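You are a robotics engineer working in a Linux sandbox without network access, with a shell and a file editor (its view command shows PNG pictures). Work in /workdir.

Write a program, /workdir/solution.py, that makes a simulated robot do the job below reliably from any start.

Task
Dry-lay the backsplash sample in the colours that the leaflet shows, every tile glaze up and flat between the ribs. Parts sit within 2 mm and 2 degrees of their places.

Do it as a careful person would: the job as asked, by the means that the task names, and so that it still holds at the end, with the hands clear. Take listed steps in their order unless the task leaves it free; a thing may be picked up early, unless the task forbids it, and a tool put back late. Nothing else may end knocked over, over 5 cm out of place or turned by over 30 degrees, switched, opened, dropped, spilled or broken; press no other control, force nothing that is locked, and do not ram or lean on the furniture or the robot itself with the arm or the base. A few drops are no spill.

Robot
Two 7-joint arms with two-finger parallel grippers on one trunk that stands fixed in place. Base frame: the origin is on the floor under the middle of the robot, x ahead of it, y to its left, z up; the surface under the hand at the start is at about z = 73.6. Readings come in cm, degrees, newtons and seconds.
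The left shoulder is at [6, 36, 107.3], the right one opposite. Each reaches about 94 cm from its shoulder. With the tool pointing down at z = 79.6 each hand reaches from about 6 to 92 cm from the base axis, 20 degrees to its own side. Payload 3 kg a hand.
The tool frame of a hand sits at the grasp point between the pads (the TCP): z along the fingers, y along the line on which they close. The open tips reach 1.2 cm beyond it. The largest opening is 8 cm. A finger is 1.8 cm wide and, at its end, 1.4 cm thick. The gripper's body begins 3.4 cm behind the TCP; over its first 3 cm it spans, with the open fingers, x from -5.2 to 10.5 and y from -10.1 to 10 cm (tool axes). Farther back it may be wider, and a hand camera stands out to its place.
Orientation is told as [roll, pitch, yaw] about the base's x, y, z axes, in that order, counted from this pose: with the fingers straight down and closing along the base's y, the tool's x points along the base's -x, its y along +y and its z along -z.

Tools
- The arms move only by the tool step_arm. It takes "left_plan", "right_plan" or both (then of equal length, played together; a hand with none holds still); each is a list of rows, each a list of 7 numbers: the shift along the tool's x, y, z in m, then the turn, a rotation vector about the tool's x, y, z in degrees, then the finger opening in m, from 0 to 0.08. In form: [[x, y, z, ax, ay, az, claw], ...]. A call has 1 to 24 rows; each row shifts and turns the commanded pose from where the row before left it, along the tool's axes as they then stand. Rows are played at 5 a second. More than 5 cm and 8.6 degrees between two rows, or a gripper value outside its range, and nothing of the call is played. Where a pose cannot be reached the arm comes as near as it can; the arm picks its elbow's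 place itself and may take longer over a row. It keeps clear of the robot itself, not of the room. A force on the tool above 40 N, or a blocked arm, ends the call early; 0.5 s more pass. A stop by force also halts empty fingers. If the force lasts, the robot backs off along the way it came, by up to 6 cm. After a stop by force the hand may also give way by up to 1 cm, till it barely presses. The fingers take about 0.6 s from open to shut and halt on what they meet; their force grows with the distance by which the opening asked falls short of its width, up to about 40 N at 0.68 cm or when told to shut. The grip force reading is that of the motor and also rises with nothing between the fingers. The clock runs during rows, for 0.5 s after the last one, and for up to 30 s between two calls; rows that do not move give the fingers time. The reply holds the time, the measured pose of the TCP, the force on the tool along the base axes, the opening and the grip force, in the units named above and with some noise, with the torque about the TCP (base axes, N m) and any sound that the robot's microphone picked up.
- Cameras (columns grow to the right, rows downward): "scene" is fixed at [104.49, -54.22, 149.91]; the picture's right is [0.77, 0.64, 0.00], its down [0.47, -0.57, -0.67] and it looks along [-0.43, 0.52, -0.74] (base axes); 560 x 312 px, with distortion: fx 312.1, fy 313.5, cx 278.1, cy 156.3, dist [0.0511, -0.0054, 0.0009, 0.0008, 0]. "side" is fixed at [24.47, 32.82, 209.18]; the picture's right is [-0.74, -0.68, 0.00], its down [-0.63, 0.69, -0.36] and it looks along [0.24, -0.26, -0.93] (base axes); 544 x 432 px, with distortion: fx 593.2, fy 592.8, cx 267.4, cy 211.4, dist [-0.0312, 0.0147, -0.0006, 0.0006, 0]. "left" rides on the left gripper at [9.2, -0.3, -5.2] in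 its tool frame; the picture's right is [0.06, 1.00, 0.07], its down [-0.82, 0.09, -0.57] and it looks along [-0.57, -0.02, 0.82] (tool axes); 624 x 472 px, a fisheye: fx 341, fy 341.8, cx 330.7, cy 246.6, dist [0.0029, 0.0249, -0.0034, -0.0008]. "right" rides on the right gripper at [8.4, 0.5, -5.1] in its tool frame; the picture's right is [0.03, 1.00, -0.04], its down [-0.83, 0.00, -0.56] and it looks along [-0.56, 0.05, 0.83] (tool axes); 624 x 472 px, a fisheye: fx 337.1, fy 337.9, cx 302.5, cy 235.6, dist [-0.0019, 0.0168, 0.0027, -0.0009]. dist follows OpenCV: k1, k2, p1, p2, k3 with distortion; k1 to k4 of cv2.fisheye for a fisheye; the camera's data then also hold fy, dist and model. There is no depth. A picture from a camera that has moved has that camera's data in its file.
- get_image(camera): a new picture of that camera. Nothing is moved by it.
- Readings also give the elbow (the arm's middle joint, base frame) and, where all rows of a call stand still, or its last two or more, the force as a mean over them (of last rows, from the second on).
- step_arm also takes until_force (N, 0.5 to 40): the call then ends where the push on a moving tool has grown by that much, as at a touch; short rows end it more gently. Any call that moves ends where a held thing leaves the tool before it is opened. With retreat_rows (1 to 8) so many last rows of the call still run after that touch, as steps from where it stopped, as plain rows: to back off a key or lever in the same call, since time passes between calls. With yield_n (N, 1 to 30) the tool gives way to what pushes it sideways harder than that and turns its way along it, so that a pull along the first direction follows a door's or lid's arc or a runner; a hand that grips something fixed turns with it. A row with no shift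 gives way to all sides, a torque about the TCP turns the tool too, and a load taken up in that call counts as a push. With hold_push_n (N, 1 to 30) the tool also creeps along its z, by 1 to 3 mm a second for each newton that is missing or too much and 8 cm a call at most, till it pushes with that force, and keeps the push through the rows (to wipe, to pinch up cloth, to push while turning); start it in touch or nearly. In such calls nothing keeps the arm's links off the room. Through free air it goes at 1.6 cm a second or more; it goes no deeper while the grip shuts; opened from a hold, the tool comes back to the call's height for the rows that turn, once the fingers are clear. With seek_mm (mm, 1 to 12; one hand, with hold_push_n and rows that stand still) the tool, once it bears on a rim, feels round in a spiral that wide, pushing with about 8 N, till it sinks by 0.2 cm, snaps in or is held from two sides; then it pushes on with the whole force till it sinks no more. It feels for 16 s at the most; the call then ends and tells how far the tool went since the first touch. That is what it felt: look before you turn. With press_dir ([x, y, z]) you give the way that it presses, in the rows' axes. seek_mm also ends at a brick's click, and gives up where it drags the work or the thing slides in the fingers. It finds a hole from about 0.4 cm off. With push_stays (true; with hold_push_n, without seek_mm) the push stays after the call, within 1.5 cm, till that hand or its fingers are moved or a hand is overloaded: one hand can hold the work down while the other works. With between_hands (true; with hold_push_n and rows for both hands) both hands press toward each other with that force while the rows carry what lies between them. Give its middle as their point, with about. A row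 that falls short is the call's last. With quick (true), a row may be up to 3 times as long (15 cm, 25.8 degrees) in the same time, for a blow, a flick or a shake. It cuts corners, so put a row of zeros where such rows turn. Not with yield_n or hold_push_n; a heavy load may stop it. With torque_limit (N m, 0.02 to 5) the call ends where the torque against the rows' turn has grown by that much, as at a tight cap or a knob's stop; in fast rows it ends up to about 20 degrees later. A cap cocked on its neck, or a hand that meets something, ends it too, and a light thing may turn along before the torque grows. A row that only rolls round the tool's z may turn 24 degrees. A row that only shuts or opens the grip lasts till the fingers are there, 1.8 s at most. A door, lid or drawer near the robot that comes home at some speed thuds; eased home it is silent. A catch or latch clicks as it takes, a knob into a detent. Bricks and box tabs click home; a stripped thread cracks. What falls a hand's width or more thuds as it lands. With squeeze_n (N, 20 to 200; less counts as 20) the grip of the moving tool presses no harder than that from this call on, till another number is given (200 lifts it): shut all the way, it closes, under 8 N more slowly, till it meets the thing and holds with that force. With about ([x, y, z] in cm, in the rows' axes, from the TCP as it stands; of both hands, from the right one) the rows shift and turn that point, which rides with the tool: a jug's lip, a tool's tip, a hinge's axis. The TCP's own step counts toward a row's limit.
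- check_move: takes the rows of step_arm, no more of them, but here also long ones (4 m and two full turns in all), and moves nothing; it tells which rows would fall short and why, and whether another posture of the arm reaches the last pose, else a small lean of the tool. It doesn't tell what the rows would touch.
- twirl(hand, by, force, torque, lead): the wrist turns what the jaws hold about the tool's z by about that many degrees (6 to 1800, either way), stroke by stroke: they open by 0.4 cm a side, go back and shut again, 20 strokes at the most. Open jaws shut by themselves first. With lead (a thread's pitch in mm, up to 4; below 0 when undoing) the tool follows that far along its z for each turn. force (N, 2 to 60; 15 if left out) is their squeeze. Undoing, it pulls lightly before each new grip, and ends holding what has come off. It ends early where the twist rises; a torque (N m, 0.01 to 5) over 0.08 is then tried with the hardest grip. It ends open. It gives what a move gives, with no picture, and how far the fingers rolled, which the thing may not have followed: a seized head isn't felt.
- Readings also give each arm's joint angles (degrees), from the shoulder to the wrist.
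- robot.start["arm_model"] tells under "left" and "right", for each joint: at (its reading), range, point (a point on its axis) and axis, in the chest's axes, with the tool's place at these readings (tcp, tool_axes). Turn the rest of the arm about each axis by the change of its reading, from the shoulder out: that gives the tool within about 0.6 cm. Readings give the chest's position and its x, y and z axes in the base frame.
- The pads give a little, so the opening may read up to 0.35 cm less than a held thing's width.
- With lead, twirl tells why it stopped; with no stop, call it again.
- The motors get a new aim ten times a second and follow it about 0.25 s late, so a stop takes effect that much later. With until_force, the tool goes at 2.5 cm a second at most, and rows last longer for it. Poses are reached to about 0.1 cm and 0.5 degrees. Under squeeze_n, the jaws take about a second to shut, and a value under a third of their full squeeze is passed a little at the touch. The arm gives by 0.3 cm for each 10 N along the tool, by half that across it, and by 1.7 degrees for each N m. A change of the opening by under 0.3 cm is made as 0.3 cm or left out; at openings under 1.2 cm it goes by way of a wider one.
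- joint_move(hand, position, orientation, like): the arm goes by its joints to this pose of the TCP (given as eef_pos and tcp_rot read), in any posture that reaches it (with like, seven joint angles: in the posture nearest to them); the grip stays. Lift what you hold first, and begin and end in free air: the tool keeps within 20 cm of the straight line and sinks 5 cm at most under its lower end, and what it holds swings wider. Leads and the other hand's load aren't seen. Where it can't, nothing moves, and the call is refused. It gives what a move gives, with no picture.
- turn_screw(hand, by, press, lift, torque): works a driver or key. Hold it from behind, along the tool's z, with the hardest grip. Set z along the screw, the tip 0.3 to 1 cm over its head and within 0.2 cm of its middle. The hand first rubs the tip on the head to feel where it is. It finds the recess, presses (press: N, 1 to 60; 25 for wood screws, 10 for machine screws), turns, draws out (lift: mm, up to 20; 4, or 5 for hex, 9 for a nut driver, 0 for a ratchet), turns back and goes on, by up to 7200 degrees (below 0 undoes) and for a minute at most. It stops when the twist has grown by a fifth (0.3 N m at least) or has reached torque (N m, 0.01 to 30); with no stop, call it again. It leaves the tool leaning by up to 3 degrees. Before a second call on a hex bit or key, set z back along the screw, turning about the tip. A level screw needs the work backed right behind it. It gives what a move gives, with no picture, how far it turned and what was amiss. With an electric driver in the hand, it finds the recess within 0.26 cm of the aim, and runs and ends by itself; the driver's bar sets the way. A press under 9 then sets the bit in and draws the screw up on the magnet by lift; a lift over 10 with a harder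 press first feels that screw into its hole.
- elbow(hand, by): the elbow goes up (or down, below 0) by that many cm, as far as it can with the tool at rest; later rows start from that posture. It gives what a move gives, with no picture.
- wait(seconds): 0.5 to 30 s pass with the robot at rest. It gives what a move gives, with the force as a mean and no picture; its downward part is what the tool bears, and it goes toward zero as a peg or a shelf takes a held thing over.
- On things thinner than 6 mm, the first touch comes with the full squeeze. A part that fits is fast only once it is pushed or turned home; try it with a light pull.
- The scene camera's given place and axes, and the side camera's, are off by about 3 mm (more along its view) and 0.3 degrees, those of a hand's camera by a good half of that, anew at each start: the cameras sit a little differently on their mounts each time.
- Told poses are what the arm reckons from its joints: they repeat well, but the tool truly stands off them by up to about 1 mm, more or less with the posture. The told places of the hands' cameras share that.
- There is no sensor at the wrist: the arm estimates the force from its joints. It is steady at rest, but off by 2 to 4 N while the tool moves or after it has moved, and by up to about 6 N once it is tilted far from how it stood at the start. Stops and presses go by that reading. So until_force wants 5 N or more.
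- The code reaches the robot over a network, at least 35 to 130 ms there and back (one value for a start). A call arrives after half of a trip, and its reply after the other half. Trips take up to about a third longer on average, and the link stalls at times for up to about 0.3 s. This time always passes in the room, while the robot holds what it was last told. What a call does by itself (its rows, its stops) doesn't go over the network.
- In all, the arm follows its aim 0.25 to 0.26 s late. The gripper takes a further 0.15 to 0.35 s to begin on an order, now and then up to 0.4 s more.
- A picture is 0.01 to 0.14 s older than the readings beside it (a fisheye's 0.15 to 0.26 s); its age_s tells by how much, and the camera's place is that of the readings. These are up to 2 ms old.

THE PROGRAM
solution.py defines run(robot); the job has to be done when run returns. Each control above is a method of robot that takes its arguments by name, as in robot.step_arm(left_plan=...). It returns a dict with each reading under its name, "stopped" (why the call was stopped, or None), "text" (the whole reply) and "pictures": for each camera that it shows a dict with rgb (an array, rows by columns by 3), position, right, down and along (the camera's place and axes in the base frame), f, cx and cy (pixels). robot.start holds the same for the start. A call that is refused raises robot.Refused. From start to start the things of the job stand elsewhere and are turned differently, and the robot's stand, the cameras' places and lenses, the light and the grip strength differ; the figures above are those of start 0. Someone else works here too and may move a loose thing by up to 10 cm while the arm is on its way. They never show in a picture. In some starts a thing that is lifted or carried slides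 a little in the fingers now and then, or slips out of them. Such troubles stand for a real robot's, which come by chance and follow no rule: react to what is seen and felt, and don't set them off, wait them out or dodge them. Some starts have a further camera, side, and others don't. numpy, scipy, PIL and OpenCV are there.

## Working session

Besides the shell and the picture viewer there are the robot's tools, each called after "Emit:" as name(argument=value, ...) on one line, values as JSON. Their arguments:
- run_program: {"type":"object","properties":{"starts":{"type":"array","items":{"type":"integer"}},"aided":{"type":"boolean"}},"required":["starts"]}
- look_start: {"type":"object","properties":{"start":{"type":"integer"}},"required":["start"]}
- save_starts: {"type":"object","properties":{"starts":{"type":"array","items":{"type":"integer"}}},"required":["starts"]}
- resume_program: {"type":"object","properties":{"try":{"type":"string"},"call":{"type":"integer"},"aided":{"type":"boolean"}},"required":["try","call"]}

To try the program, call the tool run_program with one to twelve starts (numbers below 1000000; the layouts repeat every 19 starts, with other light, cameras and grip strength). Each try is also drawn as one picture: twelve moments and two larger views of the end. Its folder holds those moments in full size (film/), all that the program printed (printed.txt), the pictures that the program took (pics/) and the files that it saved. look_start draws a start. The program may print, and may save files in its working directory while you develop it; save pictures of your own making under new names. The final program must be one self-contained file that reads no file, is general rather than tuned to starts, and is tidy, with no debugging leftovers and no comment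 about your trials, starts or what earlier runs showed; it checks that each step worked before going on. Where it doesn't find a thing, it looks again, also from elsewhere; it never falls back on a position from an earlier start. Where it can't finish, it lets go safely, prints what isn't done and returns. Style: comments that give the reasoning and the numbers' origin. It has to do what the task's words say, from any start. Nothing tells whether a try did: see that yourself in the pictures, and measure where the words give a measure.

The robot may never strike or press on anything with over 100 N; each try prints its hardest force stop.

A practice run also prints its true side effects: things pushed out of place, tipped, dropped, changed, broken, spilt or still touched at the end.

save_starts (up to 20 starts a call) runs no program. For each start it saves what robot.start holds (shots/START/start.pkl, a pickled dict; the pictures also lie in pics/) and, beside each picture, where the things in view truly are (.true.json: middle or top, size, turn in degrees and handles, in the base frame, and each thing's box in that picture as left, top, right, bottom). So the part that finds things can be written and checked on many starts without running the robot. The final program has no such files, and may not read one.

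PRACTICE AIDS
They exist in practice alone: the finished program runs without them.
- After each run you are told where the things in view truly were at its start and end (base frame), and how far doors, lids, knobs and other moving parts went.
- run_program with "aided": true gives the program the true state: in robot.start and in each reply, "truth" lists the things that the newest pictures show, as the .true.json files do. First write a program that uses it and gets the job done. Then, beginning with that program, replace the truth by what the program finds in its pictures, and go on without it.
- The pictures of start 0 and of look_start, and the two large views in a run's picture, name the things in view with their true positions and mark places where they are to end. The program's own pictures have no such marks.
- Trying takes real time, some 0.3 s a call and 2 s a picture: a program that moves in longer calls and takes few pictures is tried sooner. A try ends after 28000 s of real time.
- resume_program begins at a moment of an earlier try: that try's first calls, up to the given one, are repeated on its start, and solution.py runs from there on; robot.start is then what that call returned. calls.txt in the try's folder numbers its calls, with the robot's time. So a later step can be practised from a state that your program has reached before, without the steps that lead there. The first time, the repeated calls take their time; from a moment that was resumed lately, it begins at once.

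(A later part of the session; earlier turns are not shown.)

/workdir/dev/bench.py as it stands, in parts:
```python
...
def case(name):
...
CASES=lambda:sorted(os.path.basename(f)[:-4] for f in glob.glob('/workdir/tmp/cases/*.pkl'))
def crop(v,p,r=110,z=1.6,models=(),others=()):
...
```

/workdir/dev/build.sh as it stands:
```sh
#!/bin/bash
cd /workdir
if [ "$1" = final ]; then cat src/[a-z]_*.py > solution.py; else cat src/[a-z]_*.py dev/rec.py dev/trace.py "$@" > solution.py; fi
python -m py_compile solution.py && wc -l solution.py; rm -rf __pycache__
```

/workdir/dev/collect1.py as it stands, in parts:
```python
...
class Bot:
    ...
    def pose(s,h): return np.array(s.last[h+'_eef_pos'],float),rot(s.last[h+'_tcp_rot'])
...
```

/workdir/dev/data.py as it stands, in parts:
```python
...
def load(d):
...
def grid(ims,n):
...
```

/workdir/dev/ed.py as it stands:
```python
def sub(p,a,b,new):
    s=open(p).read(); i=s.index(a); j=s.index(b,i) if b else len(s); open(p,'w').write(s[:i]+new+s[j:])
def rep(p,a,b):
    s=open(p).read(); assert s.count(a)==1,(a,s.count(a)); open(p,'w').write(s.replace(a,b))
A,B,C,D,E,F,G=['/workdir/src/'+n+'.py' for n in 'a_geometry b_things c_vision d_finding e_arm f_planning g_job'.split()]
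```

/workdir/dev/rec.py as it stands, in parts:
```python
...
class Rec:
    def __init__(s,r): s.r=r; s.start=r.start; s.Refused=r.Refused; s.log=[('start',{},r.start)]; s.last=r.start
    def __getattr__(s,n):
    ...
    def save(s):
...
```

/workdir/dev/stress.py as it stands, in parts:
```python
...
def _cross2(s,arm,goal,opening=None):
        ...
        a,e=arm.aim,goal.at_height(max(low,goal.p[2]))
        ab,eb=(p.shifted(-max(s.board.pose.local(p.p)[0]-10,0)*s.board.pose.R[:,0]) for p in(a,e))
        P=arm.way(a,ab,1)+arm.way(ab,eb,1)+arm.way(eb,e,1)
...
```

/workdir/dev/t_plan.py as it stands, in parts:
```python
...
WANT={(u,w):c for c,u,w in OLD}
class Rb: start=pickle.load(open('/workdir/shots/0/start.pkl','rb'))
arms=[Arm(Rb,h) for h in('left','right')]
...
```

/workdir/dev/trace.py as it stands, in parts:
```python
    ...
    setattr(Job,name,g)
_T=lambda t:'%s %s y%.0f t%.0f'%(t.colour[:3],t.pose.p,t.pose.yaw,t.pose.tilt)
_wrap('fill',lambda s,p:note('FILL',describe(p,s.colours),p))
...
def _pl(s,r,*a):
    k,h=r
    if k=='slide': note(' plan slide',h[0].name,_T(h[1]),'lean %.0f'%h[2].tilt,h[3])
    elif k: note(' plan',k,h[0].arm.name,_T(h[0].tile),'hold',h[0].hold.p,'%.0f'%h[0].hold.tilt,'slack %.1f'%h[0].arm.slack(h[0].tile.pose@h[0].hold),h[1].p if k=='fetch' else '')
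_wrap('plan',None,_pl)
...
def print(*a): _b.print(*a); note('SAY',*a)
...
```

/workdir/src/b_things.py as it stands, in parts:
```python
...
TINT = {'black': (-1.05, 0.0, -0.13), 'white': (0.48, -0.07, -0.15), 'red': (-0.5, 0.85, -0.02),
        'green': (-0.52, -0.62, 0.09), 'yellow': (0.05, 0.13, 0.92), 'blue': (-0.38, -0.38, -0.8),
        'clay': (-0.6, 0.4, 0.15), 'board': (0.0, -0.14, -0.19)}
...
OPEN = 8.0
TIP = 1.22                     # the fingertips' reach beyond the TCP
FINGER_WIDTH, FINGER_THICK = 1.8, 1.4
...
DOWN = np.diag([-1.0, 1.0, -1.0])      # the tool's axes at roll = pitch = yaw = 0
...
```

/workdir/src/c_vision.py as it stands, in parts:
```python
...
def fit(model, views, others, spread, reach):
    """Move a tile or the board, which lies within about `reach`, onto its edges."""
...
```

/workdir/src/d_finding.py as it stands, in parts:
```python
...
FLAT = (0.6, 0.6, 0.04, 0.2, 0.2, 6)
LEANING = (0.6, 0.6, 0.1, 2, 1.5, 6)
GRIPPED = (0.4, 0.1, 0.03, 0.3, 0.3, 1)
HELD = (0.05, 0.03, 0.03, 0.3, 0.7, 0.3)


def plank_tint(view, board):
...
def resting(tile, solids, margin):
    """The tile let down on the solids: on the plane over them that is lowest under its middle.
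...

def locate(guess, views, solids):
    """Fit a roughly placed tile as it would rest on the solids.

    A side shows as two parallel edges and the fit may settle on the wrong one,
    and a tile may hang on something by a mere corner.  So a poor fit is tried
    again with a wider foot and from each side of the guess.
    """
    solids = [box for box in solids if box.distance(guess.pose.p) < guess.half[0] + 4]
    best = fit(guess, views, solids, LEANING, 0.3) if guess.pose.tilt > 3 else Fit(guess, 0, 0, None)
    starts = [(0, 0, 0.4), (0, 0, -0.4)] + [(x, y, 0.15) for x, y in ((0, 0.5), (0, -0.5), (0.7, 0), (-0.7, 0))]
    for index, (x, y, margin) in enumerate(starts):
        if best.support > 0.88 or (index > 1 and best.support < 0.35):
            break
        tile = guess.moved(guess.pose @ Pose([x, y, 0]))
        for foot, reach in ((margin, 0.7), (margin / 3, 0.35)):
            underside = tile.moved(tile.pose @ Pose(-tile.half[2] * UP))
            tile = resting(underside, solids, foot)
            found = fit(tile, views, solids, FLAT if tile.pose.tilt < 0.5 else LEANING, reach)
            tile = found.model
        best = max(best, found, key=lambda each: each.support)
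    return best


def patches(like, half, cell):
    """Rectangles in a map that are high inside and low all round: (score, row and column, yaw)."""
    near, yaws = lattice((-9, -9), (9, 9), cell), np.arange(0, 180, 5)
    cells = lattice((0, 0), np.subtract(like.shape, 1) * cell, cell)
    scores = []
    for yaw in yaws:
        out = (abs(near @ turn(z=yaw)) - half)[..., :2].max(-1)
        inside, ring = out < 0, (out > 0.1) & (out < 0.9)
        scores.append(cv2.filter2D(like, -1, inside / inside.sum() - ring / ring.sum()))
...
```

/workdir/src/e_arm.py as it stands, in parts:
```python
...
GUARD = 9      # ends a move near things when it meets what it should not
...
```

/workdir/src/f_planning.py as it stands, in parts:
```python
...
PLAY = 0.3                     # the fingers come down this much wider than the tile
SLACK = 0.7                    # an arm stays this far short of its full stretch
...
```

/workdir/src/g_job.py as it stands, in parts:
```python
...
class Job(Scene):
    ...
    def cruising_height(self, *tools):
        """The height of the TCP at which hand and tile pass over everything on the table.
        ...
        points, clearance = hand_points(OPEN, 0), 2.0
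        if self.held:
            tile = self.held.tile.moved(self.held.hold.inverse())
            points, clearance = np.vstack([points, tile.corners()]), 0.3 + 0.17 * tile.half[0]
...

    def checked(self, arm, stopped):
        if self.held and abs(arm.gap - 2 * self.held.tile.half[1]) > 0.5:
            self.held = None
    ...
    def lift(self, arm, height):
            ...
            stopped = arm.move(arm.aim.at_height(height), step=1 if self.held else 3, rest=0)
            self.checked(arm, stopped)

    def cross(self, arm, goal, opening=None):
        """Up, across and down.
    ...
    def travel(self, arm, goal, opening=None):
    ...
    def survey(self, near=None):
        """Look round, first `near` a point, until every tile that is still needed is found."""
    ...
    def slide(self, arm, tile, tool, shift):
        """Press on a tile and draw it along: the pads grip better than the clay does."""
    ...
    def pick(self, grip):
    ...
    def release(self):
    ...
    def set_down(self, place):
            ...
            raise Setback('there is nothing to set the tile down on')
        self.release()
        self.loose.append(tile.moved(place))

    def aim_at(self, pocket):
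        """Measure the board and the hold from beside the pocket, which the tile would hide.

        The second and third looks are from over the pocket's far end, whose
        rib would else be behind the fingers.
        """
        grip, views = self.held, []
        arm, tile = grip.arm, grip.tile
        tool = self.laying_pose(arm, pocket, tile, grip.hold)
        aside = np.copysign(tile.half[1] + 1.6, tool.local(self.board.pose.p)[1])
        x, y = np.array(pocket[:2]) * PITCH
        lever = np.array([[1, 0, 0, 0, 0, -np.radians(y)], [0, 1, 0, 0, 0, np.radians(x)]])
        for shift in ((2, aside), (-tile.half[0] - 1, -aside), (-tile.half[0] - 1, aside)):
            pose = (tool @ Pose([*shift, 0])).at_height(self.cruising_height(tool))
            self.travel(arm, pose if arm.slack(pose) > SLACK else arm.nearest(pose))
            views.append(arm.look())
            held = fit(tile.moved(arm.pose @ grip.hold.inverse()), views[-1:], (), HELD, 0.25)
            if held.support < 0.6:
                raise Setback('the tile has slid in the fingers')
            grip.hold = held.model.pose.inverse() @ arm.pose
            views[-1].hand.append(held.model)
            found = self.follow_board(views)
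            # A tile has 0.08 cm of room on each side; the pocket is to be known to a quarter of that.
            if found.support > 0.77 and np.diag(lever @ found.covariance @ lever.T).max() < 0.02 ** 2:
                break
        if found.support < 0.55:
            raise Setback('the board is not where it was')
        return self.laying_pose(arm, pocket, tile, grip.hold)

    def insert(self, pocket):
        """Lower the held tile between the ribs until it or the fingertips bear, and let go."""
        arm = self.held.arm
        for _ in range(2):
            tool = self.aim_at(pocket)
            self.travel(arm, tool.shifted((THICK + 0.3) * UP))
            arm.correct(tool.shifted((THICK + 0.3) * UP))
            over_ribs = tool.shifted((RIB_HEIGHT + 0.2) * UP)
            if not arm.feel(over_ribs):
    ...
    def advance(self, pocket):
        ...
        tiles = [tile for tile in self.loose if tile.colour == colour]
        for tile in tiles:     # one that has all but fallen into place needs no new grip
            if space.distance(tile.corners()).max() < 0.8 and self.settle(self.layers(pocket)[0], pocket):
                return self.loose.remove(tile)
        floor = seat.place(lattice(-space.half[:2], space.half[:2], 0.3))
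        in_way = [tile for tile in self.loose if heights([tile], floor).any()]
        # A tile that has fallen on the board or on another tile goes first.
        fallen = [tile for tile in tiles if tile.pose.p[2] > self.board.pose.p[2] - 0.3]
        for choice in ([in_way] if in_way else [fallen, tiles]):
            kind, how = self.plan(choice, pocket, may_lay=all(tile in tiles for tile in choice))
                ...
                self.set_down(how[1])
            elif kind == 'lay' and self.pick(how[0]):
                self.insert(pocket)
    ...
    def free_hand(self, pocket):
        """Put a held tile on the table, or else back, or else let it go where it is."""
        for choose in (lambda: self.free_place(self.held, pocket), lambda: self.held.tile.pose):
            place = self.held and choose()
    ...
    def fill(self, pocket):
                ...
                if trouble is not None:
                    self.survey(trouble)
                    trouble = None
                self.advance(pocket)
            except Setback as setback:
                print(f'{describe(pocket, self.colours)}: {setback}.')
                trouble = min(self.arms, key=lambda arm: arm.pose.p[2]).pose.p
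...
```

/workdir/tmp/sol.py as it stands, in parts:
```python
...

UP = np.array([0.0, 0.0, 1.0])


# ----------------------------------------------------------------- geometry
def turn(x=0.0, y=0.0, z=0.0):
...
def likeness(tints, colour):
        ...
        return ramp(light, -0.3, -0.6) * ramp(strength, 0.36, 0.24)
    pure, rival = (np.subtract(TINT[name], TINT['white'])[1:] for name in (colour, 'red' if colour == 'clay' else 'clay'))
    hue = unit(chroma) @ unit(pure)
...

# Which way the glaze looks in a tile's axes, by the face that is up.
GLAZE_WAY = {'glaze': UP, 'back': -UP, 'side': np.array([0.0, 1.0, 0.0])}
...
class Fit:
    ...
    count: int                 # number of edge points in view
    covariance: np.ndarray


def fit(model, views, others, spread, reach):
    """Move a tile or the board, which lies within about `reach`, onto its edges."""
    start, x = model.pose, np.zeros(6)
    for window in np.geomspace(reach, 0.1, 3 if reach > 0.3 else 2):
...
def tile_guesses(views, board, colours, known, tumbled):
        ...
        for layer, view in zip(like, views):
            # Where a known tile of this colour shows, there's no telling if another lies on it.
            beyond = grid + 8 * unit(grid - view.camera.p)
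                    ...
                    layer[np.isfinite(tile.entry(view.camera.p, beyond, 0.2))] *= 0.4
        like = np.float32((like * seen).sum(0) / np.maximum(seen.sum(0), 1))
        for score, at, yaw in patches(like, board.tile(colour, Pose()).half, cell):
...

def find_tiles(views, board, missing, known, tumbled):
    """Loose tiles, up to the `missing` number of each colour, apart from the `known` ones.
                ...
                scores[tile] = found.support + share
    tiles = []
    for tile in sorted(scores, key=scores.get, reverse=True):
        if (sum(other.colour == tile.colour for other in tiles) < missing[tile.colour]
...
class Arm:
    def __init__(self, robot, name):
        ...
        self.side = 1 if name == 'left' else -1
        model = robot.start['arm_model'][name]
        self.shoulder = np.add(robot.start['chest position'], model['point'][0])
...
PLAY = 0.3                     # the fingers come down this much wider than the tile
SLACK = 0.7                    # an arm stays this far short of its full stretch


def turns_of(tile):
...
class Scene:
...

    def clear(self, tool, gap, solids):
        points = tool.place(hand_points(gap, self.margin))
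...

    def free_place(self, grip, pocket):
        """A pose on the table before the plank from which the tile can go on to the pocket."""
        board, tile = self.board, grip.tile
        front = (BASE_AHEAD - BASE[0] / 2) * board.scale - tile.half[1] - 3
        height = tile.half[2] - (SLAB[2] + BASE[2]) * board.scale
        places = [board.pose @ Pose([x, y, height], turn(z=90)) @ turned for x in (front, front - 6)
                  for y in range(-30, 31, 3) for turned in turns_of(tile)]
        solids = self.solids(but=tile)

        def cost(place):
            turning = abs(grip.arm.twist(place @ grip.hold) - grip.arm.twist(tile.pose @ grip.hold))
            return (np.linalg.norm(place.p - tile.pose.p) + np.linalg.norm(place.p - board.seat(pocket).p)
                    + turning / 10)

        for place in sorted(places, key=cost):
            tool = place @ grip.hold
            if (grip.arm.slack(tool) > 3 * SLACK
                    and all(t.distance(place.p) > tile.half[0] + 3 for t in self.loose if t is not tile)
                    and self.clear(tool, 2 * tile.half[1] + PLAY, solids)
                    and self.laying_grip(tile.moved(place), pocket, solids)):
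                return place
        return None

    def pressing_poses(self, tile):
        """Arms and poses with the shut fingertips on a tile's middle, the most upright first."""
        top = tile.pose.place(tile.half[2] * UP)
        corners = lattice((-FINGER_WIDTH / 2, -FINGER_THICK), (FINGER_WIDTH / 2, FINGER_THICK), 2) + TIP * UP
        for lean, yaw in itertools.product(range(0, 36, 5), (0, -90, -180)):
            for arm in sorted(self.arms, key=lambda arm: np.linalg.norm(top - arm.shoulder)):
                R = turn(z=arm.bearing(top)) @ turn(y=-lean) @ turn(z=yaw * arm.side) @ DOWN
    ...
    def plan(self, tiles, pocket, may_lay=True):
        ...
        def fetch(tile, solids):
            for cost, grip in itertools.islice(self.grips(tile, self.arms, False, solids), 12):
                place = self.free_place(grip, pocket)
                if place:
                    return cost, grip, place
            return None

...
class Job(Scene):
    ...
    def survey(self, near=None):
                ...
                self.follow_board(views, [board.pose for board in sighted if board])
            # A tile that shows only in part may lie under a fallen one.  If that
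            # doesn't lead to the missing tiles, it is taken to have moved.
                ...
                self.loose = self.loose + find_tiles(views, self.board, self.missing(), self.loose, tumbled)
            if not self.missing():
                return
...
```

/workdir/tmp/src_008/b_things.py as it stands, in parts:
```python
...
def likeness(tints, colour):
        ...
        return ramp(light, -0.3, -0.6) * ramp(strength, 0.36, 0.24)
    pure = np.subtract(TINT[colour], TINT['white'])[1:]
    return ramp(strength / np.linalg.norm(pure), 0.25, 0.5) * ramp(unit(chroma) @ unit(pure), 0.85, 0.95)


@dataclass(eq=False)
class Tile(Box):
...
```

View /workdir/tmp/a.png

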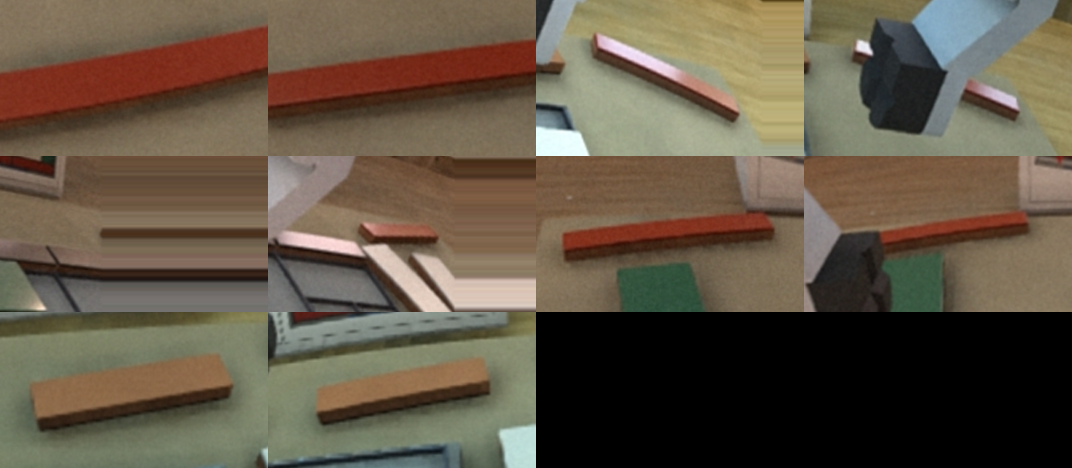

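```bash
cd /workdir/dev && python - <<'E'
from ed import *
sub(B,"    pure, rival =","# Which way the glaze",'''    pure = np.subtract(TINT[colour], TINT['white'])[1:]
    return ramp(strength / np.linalg.norm(pure), 0.25, 0.5) * ramp(unit(chroma) @ unit(pure), 0.85, 0.95)


''')
sub(D,"def find_tiles(","    tiles = []\n",'''def find_tiles(views, board, missing, known, least, tumbled=False):
    """Loose tiles, up to the `missing` number of each colour, apart from the `known` ones.

    A guess counts if its edges have the `least` support and nearly all its top
    has the right colour; shadows and glints fall short in one or the other.
    """
    scores = {}
    for guess in tile_guesses(views, board, missing, known, tumbled) if missing else ():
        beside = known + [tile for tile in scores if tile.distance(guess.pose.p) > 0.5]
        found = locate(guess, views, board.solids(each_rib=True) + beside)
        tile, others = found.model, board.laid_tiles() + beside
        if found.support > least and found.count > (35 if tumbled else 20):
            share = shows_colour(tile, views, board, others)
            if share > 0.8:
                scores[tile] = found.support + share
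''')
sub(G,"            # A tile that shows only in part","            if not self.missing():",'''            # At first a tile that shows only in part is taken to lie under a fallen
            # one, and only a clear find counts: stray edges can give a support of 0.75.
            early = len(views) <= 4
            self.loose = [tile for tile in before if not any(view.sees(tile.corners()).all() for view in views)
                          or shows_colour(tile, views, self.board, self.solids(but=tile)) > (0.25 if early else 0.85)]
            self.loose += find_tiles(views, self.board, self.missing(), self.loose, 0.8 if early else 0.6)
            if len(views) > 2:
                self.loose += find_tiles(views, self.board, self.missing(), self.loose, 0.87, tumbled=True)
''')
E
cat > t_bench.py <<'E'
import sys,time; sys.path.insert(0,'/workdir/dev')
from bench import *
ok=0; tot=0; sups=[]; t0=time.time(); A=sys.argv[1:]; C=CASES()
if A and A[0] in '01': C=C[int(A.pop(0))::2]
for n in C:
    if A and not any(a in n for a in A): continue
    s,b,loose,VV,T=case(n); sc=Scene([]); sc.board=b; sc.loose=loose
    need=Counter(c for p,c in s['colours'].items() if p not in b.laid)
    for k in(2,4):
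        V=VV[:k]
        kept=[t for t in loose if not any(v.sees(t.corners()).all() for v in V) or shows_colour(t,V,b,sc.solids(but=t))>.25]
        miss=lambda:need-Counter(t.colour for t in kept+new); new=[]
        new+=find_tiles(V,b,miss(),kept,.8)
        if k>2: new+=find_tiles(V,b,miss(),kept+new,.87,True)
        if not miss(): break
    for t in new:
        if not any(t.colour in q['name'] and np.linalg.norm(t.pose.p-q['centre'])<.9 for v in V for q in v.truth): print(n,'FALSE',t.colour,t.face,b.pose.local(t.pose.p),'t%.0f'%t.pose.tilt)
    for q in T:
        c=[t for t in new if t.colour in q['name'] and np.linalg.norm(t.pose.p-q['centre'])<1.5]; tot+=1
        if not c: print(n,len(V),'MISSED',q['name'],b.pose.local(q['centre']),q['yaw'],q['tilt'],[int(v.sees(np.array([q['centre']]))[0]) for v in V]); continue
        t=c[0]; e=np.linalg.norm(t.pose.p-q['centre']); dt=abs(t.pose.tilt-abs(q['tilt']-{'glaze':0,'side':90,'back':180}[t.face]))
        sup=fit(t,V,b.solids(True)+kept,LEANING,.1).support; sups.append(sup)
        if e>.25 or dt>2.5 or sup<.75 or t.face!='glaze': print(n,len(V),t.colour,t.face,'err %.2f tilt %.0f/%d sup %.2f yaw %.0f/%.0f'%(e,t.pose.tilt,q['tilt'],sup,t.pose.yaw,q['yaw']))
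        ok+=e<=.25 and dt<=2.5
print(ok,'of',tot,'time %.0f'%(time.time()-t0),np.percentile(sups,[0,10,50]))
E
export OMP_NUM_THREADS=1 OPENBLAS_NUM_THREADS=1; python t_bench.py 0 & sleep 3; python t_bench.py 1; wait
```

```text
009_start1_0140 4 MISSED black border tile [-15.8    6.46  -1.7 ] -88.0 0 [1, 1, 1, 1]
010_start14_0069 4 black back err 0.08 tilt 0/180 sup 0.92 yaw 91/-89
010_start14_1313 4 MISSED white oblong tile [ 5.23 14.7   1.85] -18.0 0 [1, 1, 1, 1]
010_start17_0465 2 blue glaze err 0.15 tilt 3/0 sup 0.98 yaw -13/168
26 of 29 time 154 [0.81 0.9  0.98]
009_start1_0162 4 MISSED black border tile [ 6.94 -9.26  1.2 ] -86.0 24 [1, 1, 1, 1]
010_start0_0076 4 black side err 0.07 tilt 0/90 sup 0.99 yaw -94/-94
010_start10_0173 4 MISSED black border tile [ 6.66 -2.88  1.38] -92.0 20 [1, 1, 1, 1]
26 of 28 time 162 [0.81 0.85 0.97]
```

```bash
cd /workdir/dev && grep -n "early\|def nudge\|def unwind" ../src/*.py && cat > /workdir/tmp/t1.py <<'E'
import sys,time; sys.path.insert(0,'/workdir/dev')
from bench import *
ims=[]
for n in ('009_start1_0140','010_start14_1313','009_start1_0162','010_start10_0173'):
    s,b,loose,V,T=case(n); q=T[0]; c=q['name'].split()[0]
    kept=[t for t in loose if any(np.linalg.norm(t.pose.p-x['centre'])<.6 for v in V for x in v.truth)]
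    for g in tile_guesses(V,b,[c],kept,False):
        e=np.linalg.norm(g.pose.p-q['centre'])
        if e<4:
            f=locate(g,V,b.solids(True)+kept); t=f.model
            print(n,'guess',b.pose.local(g.pose.p)-b.pose.local(q['centre']),'%.0f'%g.pose.yaw,'->',b.pose.local(t.pose.p)-b.pose.local(q['centre']),'tilt %.0f/%d sup %.2f n %d sh %.2f'%(t.pose.tilt,q['tilt'],f.support,f.count,shows_colour(t,V,b,b.laid_tiles()+kept)))
    for v in V: ims.append(crop(v,q['centre'],r=85,z=1.4))
save('a.png',grid(ims,4))
E
python /workdir/tmp/t1.py
```

```text
../src/a_geometry.py:92:    def nudged(self, x):
../src/d_finding.py:221:    A guess counts if its edges have the `least` support and nearly all its top
../src/e_arm.py:105:    def unwind(self):
../src/g_job.py:173:            early = len(views) <= 4
../src/g_job.py:175:                          or shows_colour(tile, views, self.board, self.solids(but=tile)) > (0.25 if early else 0.85)]
../src/g_job.py:176:            self.loose += find_tiles(views, self.board, self.missing(), self.loose, 0.8 if early else 0.6)
../src/g_job.py:323:    def nudge(self, arm, tile, tool, past):
009_start1_0140 guess [-0.1  -0.16 -0.06] 93 -> [-0.01 -0.02 -0.04] tilt 0/0 sup 0.78 n 157 sh 0.81
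010_start14_1313 guess [ 2.57 -0.   -0.5 ] 150 -> [ 1.79 -0.39 -0.04] tilt 0/0 sup 0.40 n 159 sh 0.81
009_start1_0162 guess [-0.34 -0.64 -0.13] 88 -> [-0.19 -0.08  0.  ] tilt 13/24 sup 0.67 n 137 sh 1.00
009_start1_0162 guess [-1.84 -0.04 -0.13] 98 -> [-0.83 -0.7  -0.4 ] tilt 13/24 sup 0.42 n 134 sh 0.94
010_start10_0173 guess [-1.56 -0.42 -0.3 ] 89 -> [-1.64 -0.07 -0.3 ] tilt 0/20 sup 0.28 n 156 sh 0.84
```

View /workdir/tmp/a.png

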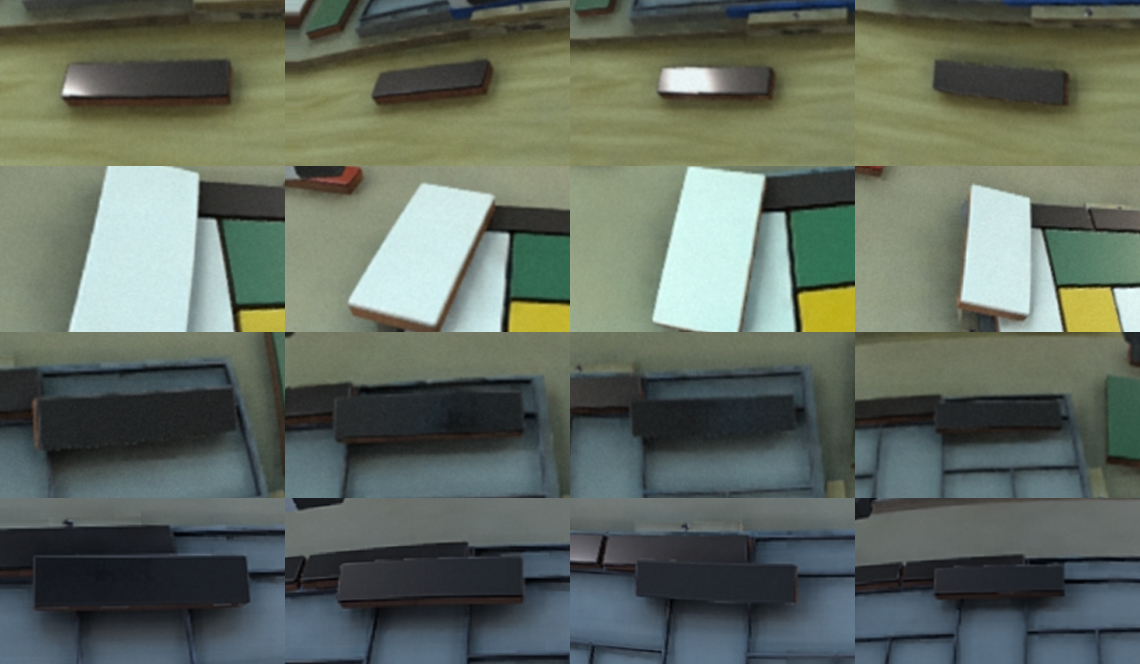

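```bash
cd /workdir/dev && python - <<'E'
from ed import *
sub(D,"def locate(","def patches(",'''def locate(guess, views, solids):
    """Fit a roughly placed tile as it would rest on the solids.

    A side shows as two parallel edges and the fit may settle on the wrong one,
    and a tile may hang on something by a mere corner.  So a poor fit is tried
    again with a wider foot and from each side of the best one so far.
    """
    solids = [box for box in solids if box.distance(guess.pose.p) < guess.half[0] + 5]

    def attempt(tile, shift, margin):
        tile = tile.moved(tile.pose @ Pose([*shift, 0]))
        for foot, reach in ((margin, 0.7), (margin / 3, 0.35)):
            tile = resting(tile.moved(tile.pose @ Pose(-tile.half[2] * UP)), solids, foot)
            found = fit(tile, views, solids, FLAT if tile.pose.tilt < 0.5 else LEANING, reach)
            tile = found.model
        return found

    best = attempt(guess, (0, 0), 0.4)
    if guess.pose.tilt > 3:
        best = max(fit(guess, views, solids, LEANING, 0.3), best)
    for step in (0.6, 1.5, 0.6):
        centre = best.model
        for shift, margin in [((0, 0), -0.4)] + [(step * way, 0.15) for way in SIDEWAYS]:
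            if best.support < CLEAR:
                best = max(best, attempt(centre, shift, margin))
        if best.support < 0.25:
            break
    return best


''')
rep(D,'''HELD = (0.05, 0.03, 0.03, 0.3, 0.7, 0.3)
''','''HELD = (0.05, 0.03, 0.03, 0.3, 0.7, 0.3)
CLEAR = 0.88                   # nine tiles in ten have this support, and stray edges don't reach it
''')
rep(A,'''UP = np.array([0.0, 0.0, 1.0])
''','''UP = np.array([0.0, 0.0, 1.0])
SIDEWAYS = np.array([[0, 1], [0, -1], [1, 0], [-1, 0]])
''')
rep(C,'''    covariance: np.ndarray

''','''    covariance: np.ndarray

    def __lt__(self, other):
        return self.support < other.support

''')
rep(D,'''        beside = known + [tile for tile in scores''','''        if sum(tile.colour == guess.colour and scores[tile] > CLEAR + 1 for tile in scores) >= missing[guess.colour]:
            continue
        beside = known + [tile for tile in scores''')
rep(G,"self.loose, 0.87, tumbled=True)","self.loose, CLEAR, tumbled=True)")
E
sed -n '/^def find_tiles/,$p' ../src/d_finding.py
```

```text
def find_tiles(views, board, missing, known, least, tumbled=False):
    """Loose tiles, up to the `missing` number of each colour, apart from the `known` ones.

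    A guess counts if its edges have the `least` support and nearly all its top
    has the right colour; shadows and glints fall short in one or the other.
    """
    scores = {}
    for guess in tile_guesses(views, board, missing, known, tumbled) if missing else ():
        if sum(tile.colour == guess.colour and scores[tile] > CLEAR + 1 for tile in scores) >= missing[guess.colour]:
            continue
        beside = known + [tile for tile in scores if tile.distance(guess.pose.p) > 0.5]
        found = locate(guess, views, board.solids(each_rib=True) + beside)
        tile, others = found.model, board.laid_tiles() + beside
        if found.support > least and found.count > (35 if tumbled else 20):
            share = shows_colour(tile, views, board, others)
            if share > 0.8:
                scores[tile] = found.support + share
    tiles = []
    for tile in sorted(scores, key=scores.get, reverse=True):
        if (sum(other.colour == tile.colour for other in tiles) < missing[tile.colour]
                and all(other.distance(tile.pose.p) > 0.2 for other in board.laid_tiles() + known + tiles)):
            tiles.append(tile)
    return tiles
```

```bash
cd /workdir/dev && python - <<'E'
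from ed import *
sub(D,"    scores = {}\n    for guess in tile_guesses",None,'''    scores, tiles = {}, []
    for guess in tile_guesses(views, board, missing, known, tumbled) if missing else ():
        if sum(tile.colour == guess.colour and scores[tile] > CLEAR for tile in tiles) == missing[guess.colour]:
            continue
        beside = known + [tile for tile in tiles if tile.distance(guess.pose.p) > 0.5]
        found = locate(guess, views, board.solids(each_rib=True) + beside)
        if found.support > least and found.count > (35 if tumbled else 20):
            share = shows_colour(found.model, views, board, board.laid_tiles() + beside)
            if share > 0.8:
                scores[found.model] = found.support * share
        tiles = []
        for tile in sorted(scores, key=scores.get, reverse=True):
            if (sum(other.colour == tile.colour for other in tiles) < missing[tile.colour]
                    and all(other.distance(tile.pose.p) > 0.2 for other in board.laid_tiles() + known + tiles)):
                tiles.append(tile)
    return tiles


''')
E
export OMP_NUM_THREADS=1 OPENBLAS_NUM_THREADS=1; python t_bench.py 0 > ../tmp/b0.txt 2>&1 & sleep 3; python t_bench.py 1 > ../tmp/b1.txt 2>&1; wait; cat ../tmp/b0.txt ../tmp/b1.txt
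```

```text
009_start1_0140 4 MISSED black border tile [-15.8    6.46  -1.7 ] -88.0 0 [1, 1, 1, 1]
010_start14_0069 4 black back err 0.08 tilt 0/180 sup 0.92 yaw 91/-89
010_start17_0465 2 blue glaze err 0.15 tilt 3/0 sup 0.98 yaw -13/168
27 of 29 time 261 [0.81 0.9  0.99]
009_start1_0162 4 MISSED black border tile [ 6.94 -9.26  1.2 ] -86.0 24 [1, 1, 1, 1]
010_start0_0076 4 black side err 0.07 tilt 0/90 sup 0.99 yaw -94/-94
010_start10_0173 4 MISSED black border tile [ 6.66 -2.88  1.38] -92.0 20 [1, 1, 1, 1]
010_start14_0153 FALSE black side [ 12.97 -29.1   -0.13] t0
26 of 28 time 358 [0.81 0.85 0.97]
```

```bash
cd /workdir/dev && cat > /workdir/tmp/t1.py <<'E'
import sys,time; sys.path.insert(0,'/workdir/dev')
from bench import *
ims=[]
for n in ('009_start1_0162','010_start10_0173'):
    s,b,loose,V,T=case(n); q=T[0]; c=q['name'].split()[0]
    so=b.solids(True)
    f=max(fit(b.tile(c,Pose(q['centre'],turn(z=q['yaw'])@turn(x=k*q['tilt']))),V,so,(.6,.6,.2,4,3,6),.35) for k in(1,-1)); t=f.model
    print(n,'true start',b.pose.local(t.p if 0 else t.pose.p),t.pose.R[2],'sup %.2f'%f.support,[round(fit(t,[v],so,HELD,.1).support,2) for v in V])
    for m in(.4,.15,.05,-.13,-.4):
        r=resting(t.moved(t.pose@Pose(-t.half[2]*UP)),so,m); print('  rest',m,b.pose.local(r.pose.p),r.pose.R[2])
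    for v in V: ims.append(crop(v,q['centre'],r=85,z=1.5,models=[t],others=so))
s,b,loose,V,T=case('010_start14_0153'); p=b.pose.place([12.97,-29.1,-.13])
print([(q['name'],b.pose.local(q['centre'])) for q in V[-1].truth+V[-2].truth if np.linalg.norm(p-q['centre'])<7])
for v in V: ims.append(crop(v,p,r=85,z=1.5))
save('a.png',grid(ims,4))
E
python /workdir/tmp/t1.py
```

```text
009_start1_0162 true start [ 6.78 -9.33  1.21] [-0.    0.3   0.95] sup 0.67 [np.float64(0.76), np.float64(0.68), np.float64(0.74), np.float64(0.52)]
  rest 0.4 [ 6.95 -9.33  1.07] [ 0. -0.  1.]
  rest 0.15 [ 6.77 -9.36  1.15] [-0.06  0.32  0.95]
  rest 0.05 [ 6.79 -9.36  1.19] [-0.07  0.29  0.96]
  rest -0.13 [ 6.8  -9.36  1.22] [-0.07  0.26  0.96]
  rest -0.4 [ 6.81 -9.36  1.24] [-0.06  0.24  0.97]
010_start10_0173 true start [ 6.64 -2.99  1.25] [0.   0.26 0.97] sup 0.73 [np.float64(0.9), np.float64(0.66), np.float64(0.62), np.float64(0.81)]
  rest 0.4 [ 6.79 -2.99  1.08] [0. 0. 1.]
  rest 0.15 [ 6.61 -3.    1.4 ] [-0.01  0.32  0.95]
  rest 0.05 [ 6.61 -2.99  1.41] [0.   0.32 0.95]
  rest -0.13 [ 6.62 -2.99  1.44] [0.   0.3  0.95]
  rest -0.4 [ 6.64 -2.99  1.47] [0.   0.26 0.97]
[('red border tile', array([ 16.88, -29.41,  -0.55])), ('red border tile', array([ 16.88, -29.41,  -0.55]))]
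```

View /workdir/tmp/a.png

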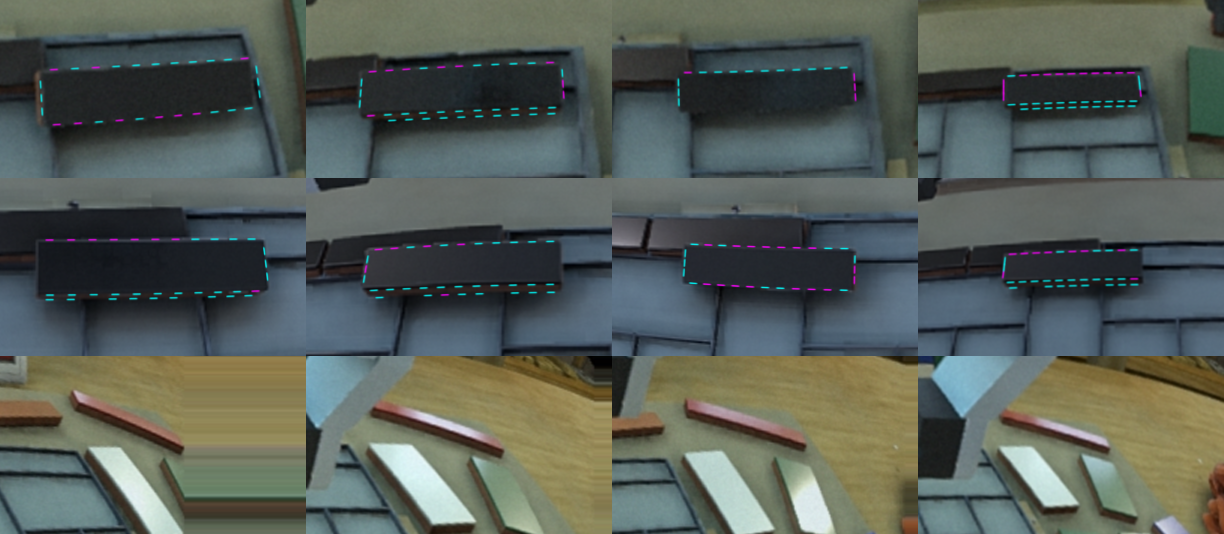

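```bash
cd /workdir/dev && python - <<'E'
from ed import *
sub(D,"            # Where a known tile of this colour shows","        like = np.float32((like * seen)",'''            # Where a known tile shows this colour, there's no telling if another lies on it.
            beyond = grid + 8 * unit(grid - view.camera.p)
            for tile in board.laid_tiles() + known:
                if tumbled or tile.colour == colour:
                    layer[np.isfinite(tile.entry(view.camera.p, beyond, 0.2))] *= 0.4
''')
rep(D,'''        found = locate(guess, views, board.solids(each_rib=True) + beside)
        if found.support > least and found.count > (35 if tumbled else 20):
''','''        close = sorted((view for view in views if view.sees(guess.corners()).any()),
                       key=lambda view: guess.distance(view.camera.p))[:3]
        # From afar, the side of any tile may pass for a tumbled one.
        if not close or (tumbled and guess.distance(close[0].camera.p) > 33):
            continue
        found = locate(guess, close, board.solids(each_rib=True) + beside)
        if found.support > least and found.count > (35 if tumbled else 20):
''')
# planning
rep(F,'''SLACK = 0.7                    # an arm stays this far short of its full stretch
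''','''SLACK = 0.7                    # an arm stays this far short of its full stretch
TIPPED = Pose(R=turn(x=30))    # a border tile on its side falls over from 28 degrees on
''')
sub(F,"    def free_place(","    def pressing_poses(",'''    def free_place(self, grip, pocket):
        """A pose on the table before the plank from which the tile can go on to the pocket.

        A tile that is held on its side is tipped there toward its back.
        """
        board, tile = self.board, grip.tile
        flat, solids = board.tile(tile.colour, Pose()), self.solids(but=tile)
        lean = TIPPED if tile.face == 'side' else Pose()
        front = (BASE_AHEAD - BASE[0] / 2) * board.scale - flat.half[1] - 3
        table = -(SLAB[2] + BASE[2]) * board.scale
        spots = [board.pose @ Pose([x, y, table], turn(z=90)) @ turned for x in (front, front - 6)
                 for y in range(-30, 31, 3) for turned in turns_of(tile)]

        def cost(spot):
            turning = abs(grip.arm.twist(spot @ grip.hold) - grip.arm.twist(tile.pose @ grip.hold))
            return (np.linalg.norm(spot.p - tile.pose.p) + np.linalg.norm(spot.p - board.seat(pocket).p)
                    + turning / 10)

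        for spot in sorted(spots, key=cost):
            place = (spot @ lean).shifted(abs(lean.R[2]) @ tile.half * UP)
            tool = place @ grip.hold
            if (grip.arm.slack(tool) > 3 * SLACK
                    and all(t.distance(place.p) > tile.half[0] + 3 for t in self.loose if t is not tile)
                    and self.clear(tool, 2 * tile.half[1] + PLAY, solids)
                    and self.laying_grip(flat.moved(spot.shifted(flat.half[2] * UP)), pocket, solids)):
                return place
        return None

''')
rep(F,'''                place = self.free_place(grip, pocket)
                if place:
                    return cost, grip, place
''','''                if self.free_place(grip, pocket):
                    return cost, grip
''')
rep(F,'''            for tile in tiles:
                solids = self.solids(but=tile)
''','''            # A pressed tile may catch on a rib, so on the board a slide is the last resort.
            for tile in (tile for tile in tiles if kind == 'fetch' or not self.fallen(tile)):
                solids = self.solids(but=tile)
''')
rep(F,'''    def clear(self, tool, gap, solids):''','''    def fallen(self, tile):
        """Whether a loose tile lies on the board or on another tile."""
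        return tile.pose.p[2] > self.board.pose.p[2] - 0.3

    def clear(self, tool, gap, solids):''')
rep(G,"        fallen = [tile for tile in tiles if tile.pose.p[2] > self.board.pose.p[2] - 0.3]\n","")
sub(G,"        # A tile that has fallen on the board or on another tile goes first.","            elif kind == 'lay'",'''        upright = [tile for tile in tiles if tile.face == 'glaze']
        # A fallen tile goes first, as it may cover others; one that has tumbled goes last.
        for choice in [in_way] if in_way else [list(filter(self.fallen, upright)), upright, tiles]:
            kind, how = self.plan(choice, pocket, may_lay=all(tile in upright for tile in choice))
            if kind == 'slide':
                self.slide(*how)
            elif kind == 'fetch' and self.pick(how[0]):
                self.put_aside(pocket)
''')
rep(G,'''        for tile in tiles:     # one that has all but''','''        upright = [tile for tile in tiles if tile.face == 'glaze']
        for tile in upright:   # one that has all but''')
rep(G,'''.any()]
        upright = [tile for tile in tiles if tile.face == 'glaze']
''','''.any()]
''')
rep(G,'''        self.release()
        self.loose.append(tile.moved(place))
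''','''        self.release()
        if tile.face == 'side' and place.tilt > 20:
            # The tipped tile leans on the lower finger, which lets it down by drawing away.
            arm.move(arm.aim.shifted(2.5 * unit(place.R[:, 2] * [1, 1, 0])), step=0.3, until_force=GUARD)
            self.survey(place.p)
        else:
            self.loose.append(tile.moved(place))

    def hand_over(self):
        """Turn over a tile that is held by its back: the other hand takes it by its glaze."""
        giver, tile, width = self.held.arm, self.held.tile, 2 * self.held.tile.half[1]
        taker, = (arm for arm in self.arms if arm is not giver)
        # Both hands lie level and point at each other, midway between the shoulders and the board.
        giving, taking = (Pose([45, 0, 0], turn(x=-90 * arm.side) @ turn(z=-90 * arm.side) @ DOWN)
                          for arm in (giver, taker))
        tool = min((giving @ Pose(R=DOWN) @ turned @ self.held.hold for turned in turns_of(tile)), key=giver.strain)
        self.travel(giver, tool.at_height(self.cruising_height(tool, taking)))
        middle = (giver.pose @ self.held.hold.inverse()).p
        # Half the tile's thickness allows for the arms' error and keeps the fingertips apart.
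        hold = Pose(TIP * UP, DOWN)
        tool = Pose(middle, taking.R) @ Pose(-TIP * UP)
        self.cross(taker, tool @ Pose(-6 * UP), width + 1.5)
        self.checked(taker.move(tool, step=1, until_force=GUARD))
        taker.correct(tool)
        taker.set_fingers(0)
        if abs(taker.gap - width) > 0.4:
            taker.move(tool @ Pose(-6 * UP), opening=OPEN)
            raise Setback('the other hand did not get hold of the tile')
        self.release()
        self.held = Grip(taker, self.board.tile(tile.colour, tile.pose), hold)
        giver.move(giver.aim @ Pose(-6 * UP), step=1)

    def put_aside(self, pocket):
        """Put the held tile glaze up where it can be gripped for its pocket."""
        if self.held.tile.face == 'back':
            self.hand_over()
        place = self.free_place(self.held, pocket)
        if not place:
            raise Setback('there is no free place for the tile')
        self.set_down(place)
''')
s=open(G).read().replace("self.checked(arm, ","self.checked(").replace("def checked(self, arm, stopped):","def checked(self, stopped):").replace("if self.held and abs(arm.gap","if self.held and abs(self.held.arm.gap"); open(G,'w').write(s)
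sub(G,"        for choose in (lambda","        if self.held:\n            self.held.arm.feel",'''        for put in (lambda: self.put_aside(pocket), lambda: self.set_down(self.held.tile.pose)):
            if self.held:
                try:
                    put()
                except Setback as setback:
                    print(f'Setting a tile down: {setback}.')
''')
rep(G,'''                    self.survey(trouble)
                    trouble = None
''','''                    self.survey(trouble)
                    trouble = None
                    if all(tile.colour != self.colours[pocket] for tile in self.loose):
                        return
''')
E
sed -i "s/,h\[1\].p if k=='fetch' else '')/)/; s/t.colour\[:3\],t.pose.p/t.colour[:3]+('' if t.face=='glaze' else t.face.upper()),t.pose.p/" trace.py
sed -i "s/g,pl=a;/g=a[0]; pl=sc.free_place(g,pk);/" t_plan.py
sed -i "s/\[0\]-10,0)/[0]-7,0)/" stress.py
sed -n '/def advance/,/def inspect/p' ../src/g_job.py; export OMP_NUM_THREADS=1 OPENBLAS_NUM_THREADS=1; python t_plan.py "range(0,19,2)" > ../tmp/p0.txt 2>&1 & sleep 3; python t_plan.py "range(1,19,2)"; wait; cat ../tmp/p0.txt
```

```text
    def advance(self, pocket):
        """Do the next thing toward filling a pocket."""
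        colour, seat = self.colours[pocket], self.board.seat(pocket)
        space = self.board.tile(colour, seat)
        tiles = [tile for tile in self.loose if tile.colour == colour]
        upright = [tile for tile in tiles if tile.face == 'glaze']
        for tile in upright:   # one that has all but fallen into place needs no new grip
            if space.distance(tile.corners()).max() < 0.8 and self.settle(self.layers(pocket)[0], pocket):
                return self.loose.remove(tile)
        floor = seat.place(lattice(-space.half[:2], space.half[:2], 0.3))
        in_way = [tile for tile in self.loose if heights([tile], floor).any()]
        # A fallen tile goes first, as it may cover others; one that has tumbled goes last.
        for choice in [in_way] if in_way else [list(filter(self.fallen, upright)), upright, tiles]:
            kind, how = self.plan(choice, pocket, may_lay=all(tile in upright for tile in choice))
            if kind == 'slide':
                self.slide(*how)
            elif kind == 'fetch' and self.pick(how[0]):
                self.put_aside(pocket)
            elif kind == 'lay' and self.pick(how[0]):
                self.insert(pocket)
                if not self.settle(how[0].arm, pocket):
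                    raise Setback(f'the {colour} tile does not lie flat in its pocket')
            if kind:
                return
        self.loose = [tile for tile in self.loose if tile not in (in_way or tiles)]
        raise Setback(f'no {colour} tile can be got at')

    def free_hand(self, pocket):
        """Put a held tile on the table, or else back, or else let it go where it is."""
        for put in (lambda: self.put_aside(pocket), lambda: self.set_down(self.held.tile.pose)):
            if self.held:
                try:
                    put()
                except Setback as setback:
                    print(f'Setting a tile down: {setback}.')
        if self.held:
            self.held.arm.feel(self.held.arm.aim.at_height(self.board.pose.p[2]))
            self.release()

    def fill(self, pocket):
        """Work at a pocket until its tile is laid or the patience for it is used up."""
        self.margin, trouble = 0.1, None
        limit = min(self.setbacks + 8, MOST_SETBACKS)
        for _ in range(20):
            if pocket in self.board.laid or self.setbacks >= limit:
                return
            try:
                if trouble is not None:
                    self.survey(trouble)
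                    trouble = None
                    if all(tile.colour != self.colours[pocket] for tile in self.loose):
                        return
                self.advance(pocket)
            except Setback as setback:
                print(f'{describe(pocket, self.colours)}: {setback}.')
                trouble = min(self.arms, key=lambda arm: arm.pose.p[2]).pose.p
                self.free_hand(pocket)
                self.setbacks += 1

    def inspect(self):
1 b:S(1,0°)l b:S(2,0°)r b:Fl(0.0,r12,p0)r y:l g:l w:l g:r w:l b:r g:r w:r g:r w:l r:l r:r t3
3 b:l b:l b:S(2,0°)l y:l g:l w:l g:l w:l b:r g:r w:r g:S(1,0°)r w:S(1,0°)r r:r r:S(1,0°)l t1
5 b:S(1,0°)l b:S(3,0°)r b:S(4,10°)r y:r g:l w:l g:l w:r b:l g:r w:r g:S(1,0°)l w:r r:l r:r t2
7 b:S(1,0°)l b:S(2,5°)r b:S(2,0°)r y:l g:l w:l g:l w:r b:r g:r w:r g:r w:l r:r r:S(3,0°)l t2
9 b:S(1,0°)r b:S(2,0°)l b:S(4,0°)r y:r g:r w:l g:r w:l b:l g:S(1,0°)r w:l g:r w:l r:l r:r t3
11 b:l b:S(2,0°)r b:S(4,0°)r y:r g:l w:l g:r w:r b:l g:r w:r g:S(1,0°)l w:l r:l r:r t1
13 b:Fr(0.8,r-6,p-14)l b:Fr(0.8,r-12,p14)r b:S(1,20°)Fl(0.8,r12,p7)r y:l g:l w:l g:l w:r b:r g:r w:r g:r w:l r:r r:S(4,15°)l t5
15 b:Fr(0.0,r-6,p0)l b:Fl(0.0,r0,p-14)r b:S(1,30°)Fr(2.4,r-6,p-14)r y:l g:l w:l g:r w:r b:r g:r w:r g:S(1,0°)l w:l r:r r:S(3,10°)l t4
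17 b:S(1,5°)l b:S(2,0°)r b:S(4,0°)l y:l g:l w:l g:l w:r b:r g:r w:r g:l w:r r:l r:r t2
0 b:l b:S(1,0°)r b:Fl(0.0,r6,p7)r y:l g:l w:l g:l w:r b:r g:r w:r g:l w:r r:l r:r t1
2 b:S(4,15°)l b:S(4,0°)r b:S(4,0°)l y:r g:l w:l g:l w:l b:l g:r w:r g:r w:r r:r r:l t2
4 b:S(3,0°)r b:S(4,0°)r b:S(5,0°)r y:r g:l w:l g:l w:r b:l g:r w:r g:l w:r r:r r:S(1,0°)l t2
6 b:S(2,0°)l b:S(2,0°)r b:Fr(0.0,r-12,p0)l y:l g:l w:l g:l w:r b:r g:l w:r g:S(1,0°)r w:r r:l r:r t2
8 b:S(2,0°)l b:S(2,0°)r b:Fl(0.0,r0,p-7)r y:r g:l w:l g:r w:l b:l g:r w:l g:r w:S(1,0°)r r:l r:r t2
10 b:S(2,0°)l b:S(2,0°)r b:S(4,0°)l y:l g:l w:l g:l w:r b:r g:r w:S(1,0°)r g:l w:r r:l r:r t3
12 b:S(1,0°)r b:S(2,0°)l b:S(4,0°)r y:l g:l w:l g:l w:l b:r g:r w:r g:r w:r r:l r:r t2
14 b:S(2,0°)r b:S(4,5°)r b:Fr(0.0,r-12,p-14)r y:l g:r w:l g:l w:r b:r g:r w:r g:r w:l r:r r:S(4,15°)l t3
16 b:S(1,0°)l b:Fr(0.0,r-12,p0)l b:Fl(0.0,r12,p-7)r y:r g:l w:l g:l w:r b:l g:r w:r g:l w:S(1,0°)r r:S(1,0°)l r:S(3,10°)r t4
18 b:S(2,0°)r b:S(3,0°)l b:S(4,5°)r y:l g:l w:l g:l w:r b:r g:r w:r g:r w:l r:l r:r t3
```

```bash
cd /workdir/dev && python - <<'E'
from ed import *
sub(G,"        middle = (giver.pose @","        self.cross(taker",'''        # The taker grips a finger's width and 0.5 cm farther along, and deep enough for both arms' error.
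        now = giver.pose @ self.held.hold.inverse() @ Pose(R=DOWN)
        along = now.local(giver.pose.place(TIP * UP))[0]
        tool = Pose(now.place([along - np.copysign(FINGER_WIDTH + 0.5, along), 0, 0]), taking.R) @ Pose(-TIP * UP)
''')
rep(G,"self.board.tile(tile.colour, tile.pose), hold)","self.board.tile(tile.colour, tile.pose), now.inverse() @ tool)")
import pickle
s=pickle.load(open('/workdir/shots/0/start.pkl','rb'))
m={h:{k:s['arm_model'][h][k] for k in('point','range')} for h in('left','right')}
t=open('rec.py').read().replace("s.start=r.start;","s.start={'arm_model':%r,**r.start};"%m); open('rec.py','w').write(t)
E
cd .. && dev/build.sh && sed -n '74,79p' runs/010_start0/calls.txt | cut -c1-150; grep -n "INJECTED" -B2 runs/010_start0/detail.txt | head -4 | cut -c1-150;  grep -n "INJECTED" -B2 runs/010_start14/detail.txt | head -3 | cut -c1-150
```

```text
1651 solution.py
74 149.2 s step_arm
75 150.2 s step_arm
76 151.7 s step_arm
77 155.6 s step_arm
78 155.7 s get_image
79 157.7 s step_arm
94-  release [ 41.13 -35.42  22.99]
95-    76 151.7 l 1 {} [75.53, 14.45, 80.5] [0.0, -0.2, -94.8] F [0.0, 0.0, 0.9] g 2.86 
96:SAY Tile 1 (black): INJECTED DROP.
--
197-  release [ -4.46 -21.43  26.67]
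198-    153 292.5 r 1 {} [64.25, -3.2, 80.95] [-11.8, -13.5, 90.2] F [-1.1, 0.2, 1.2] g 2.79 
199:SAY Tile 2 (black): INJECTED DROP.
```

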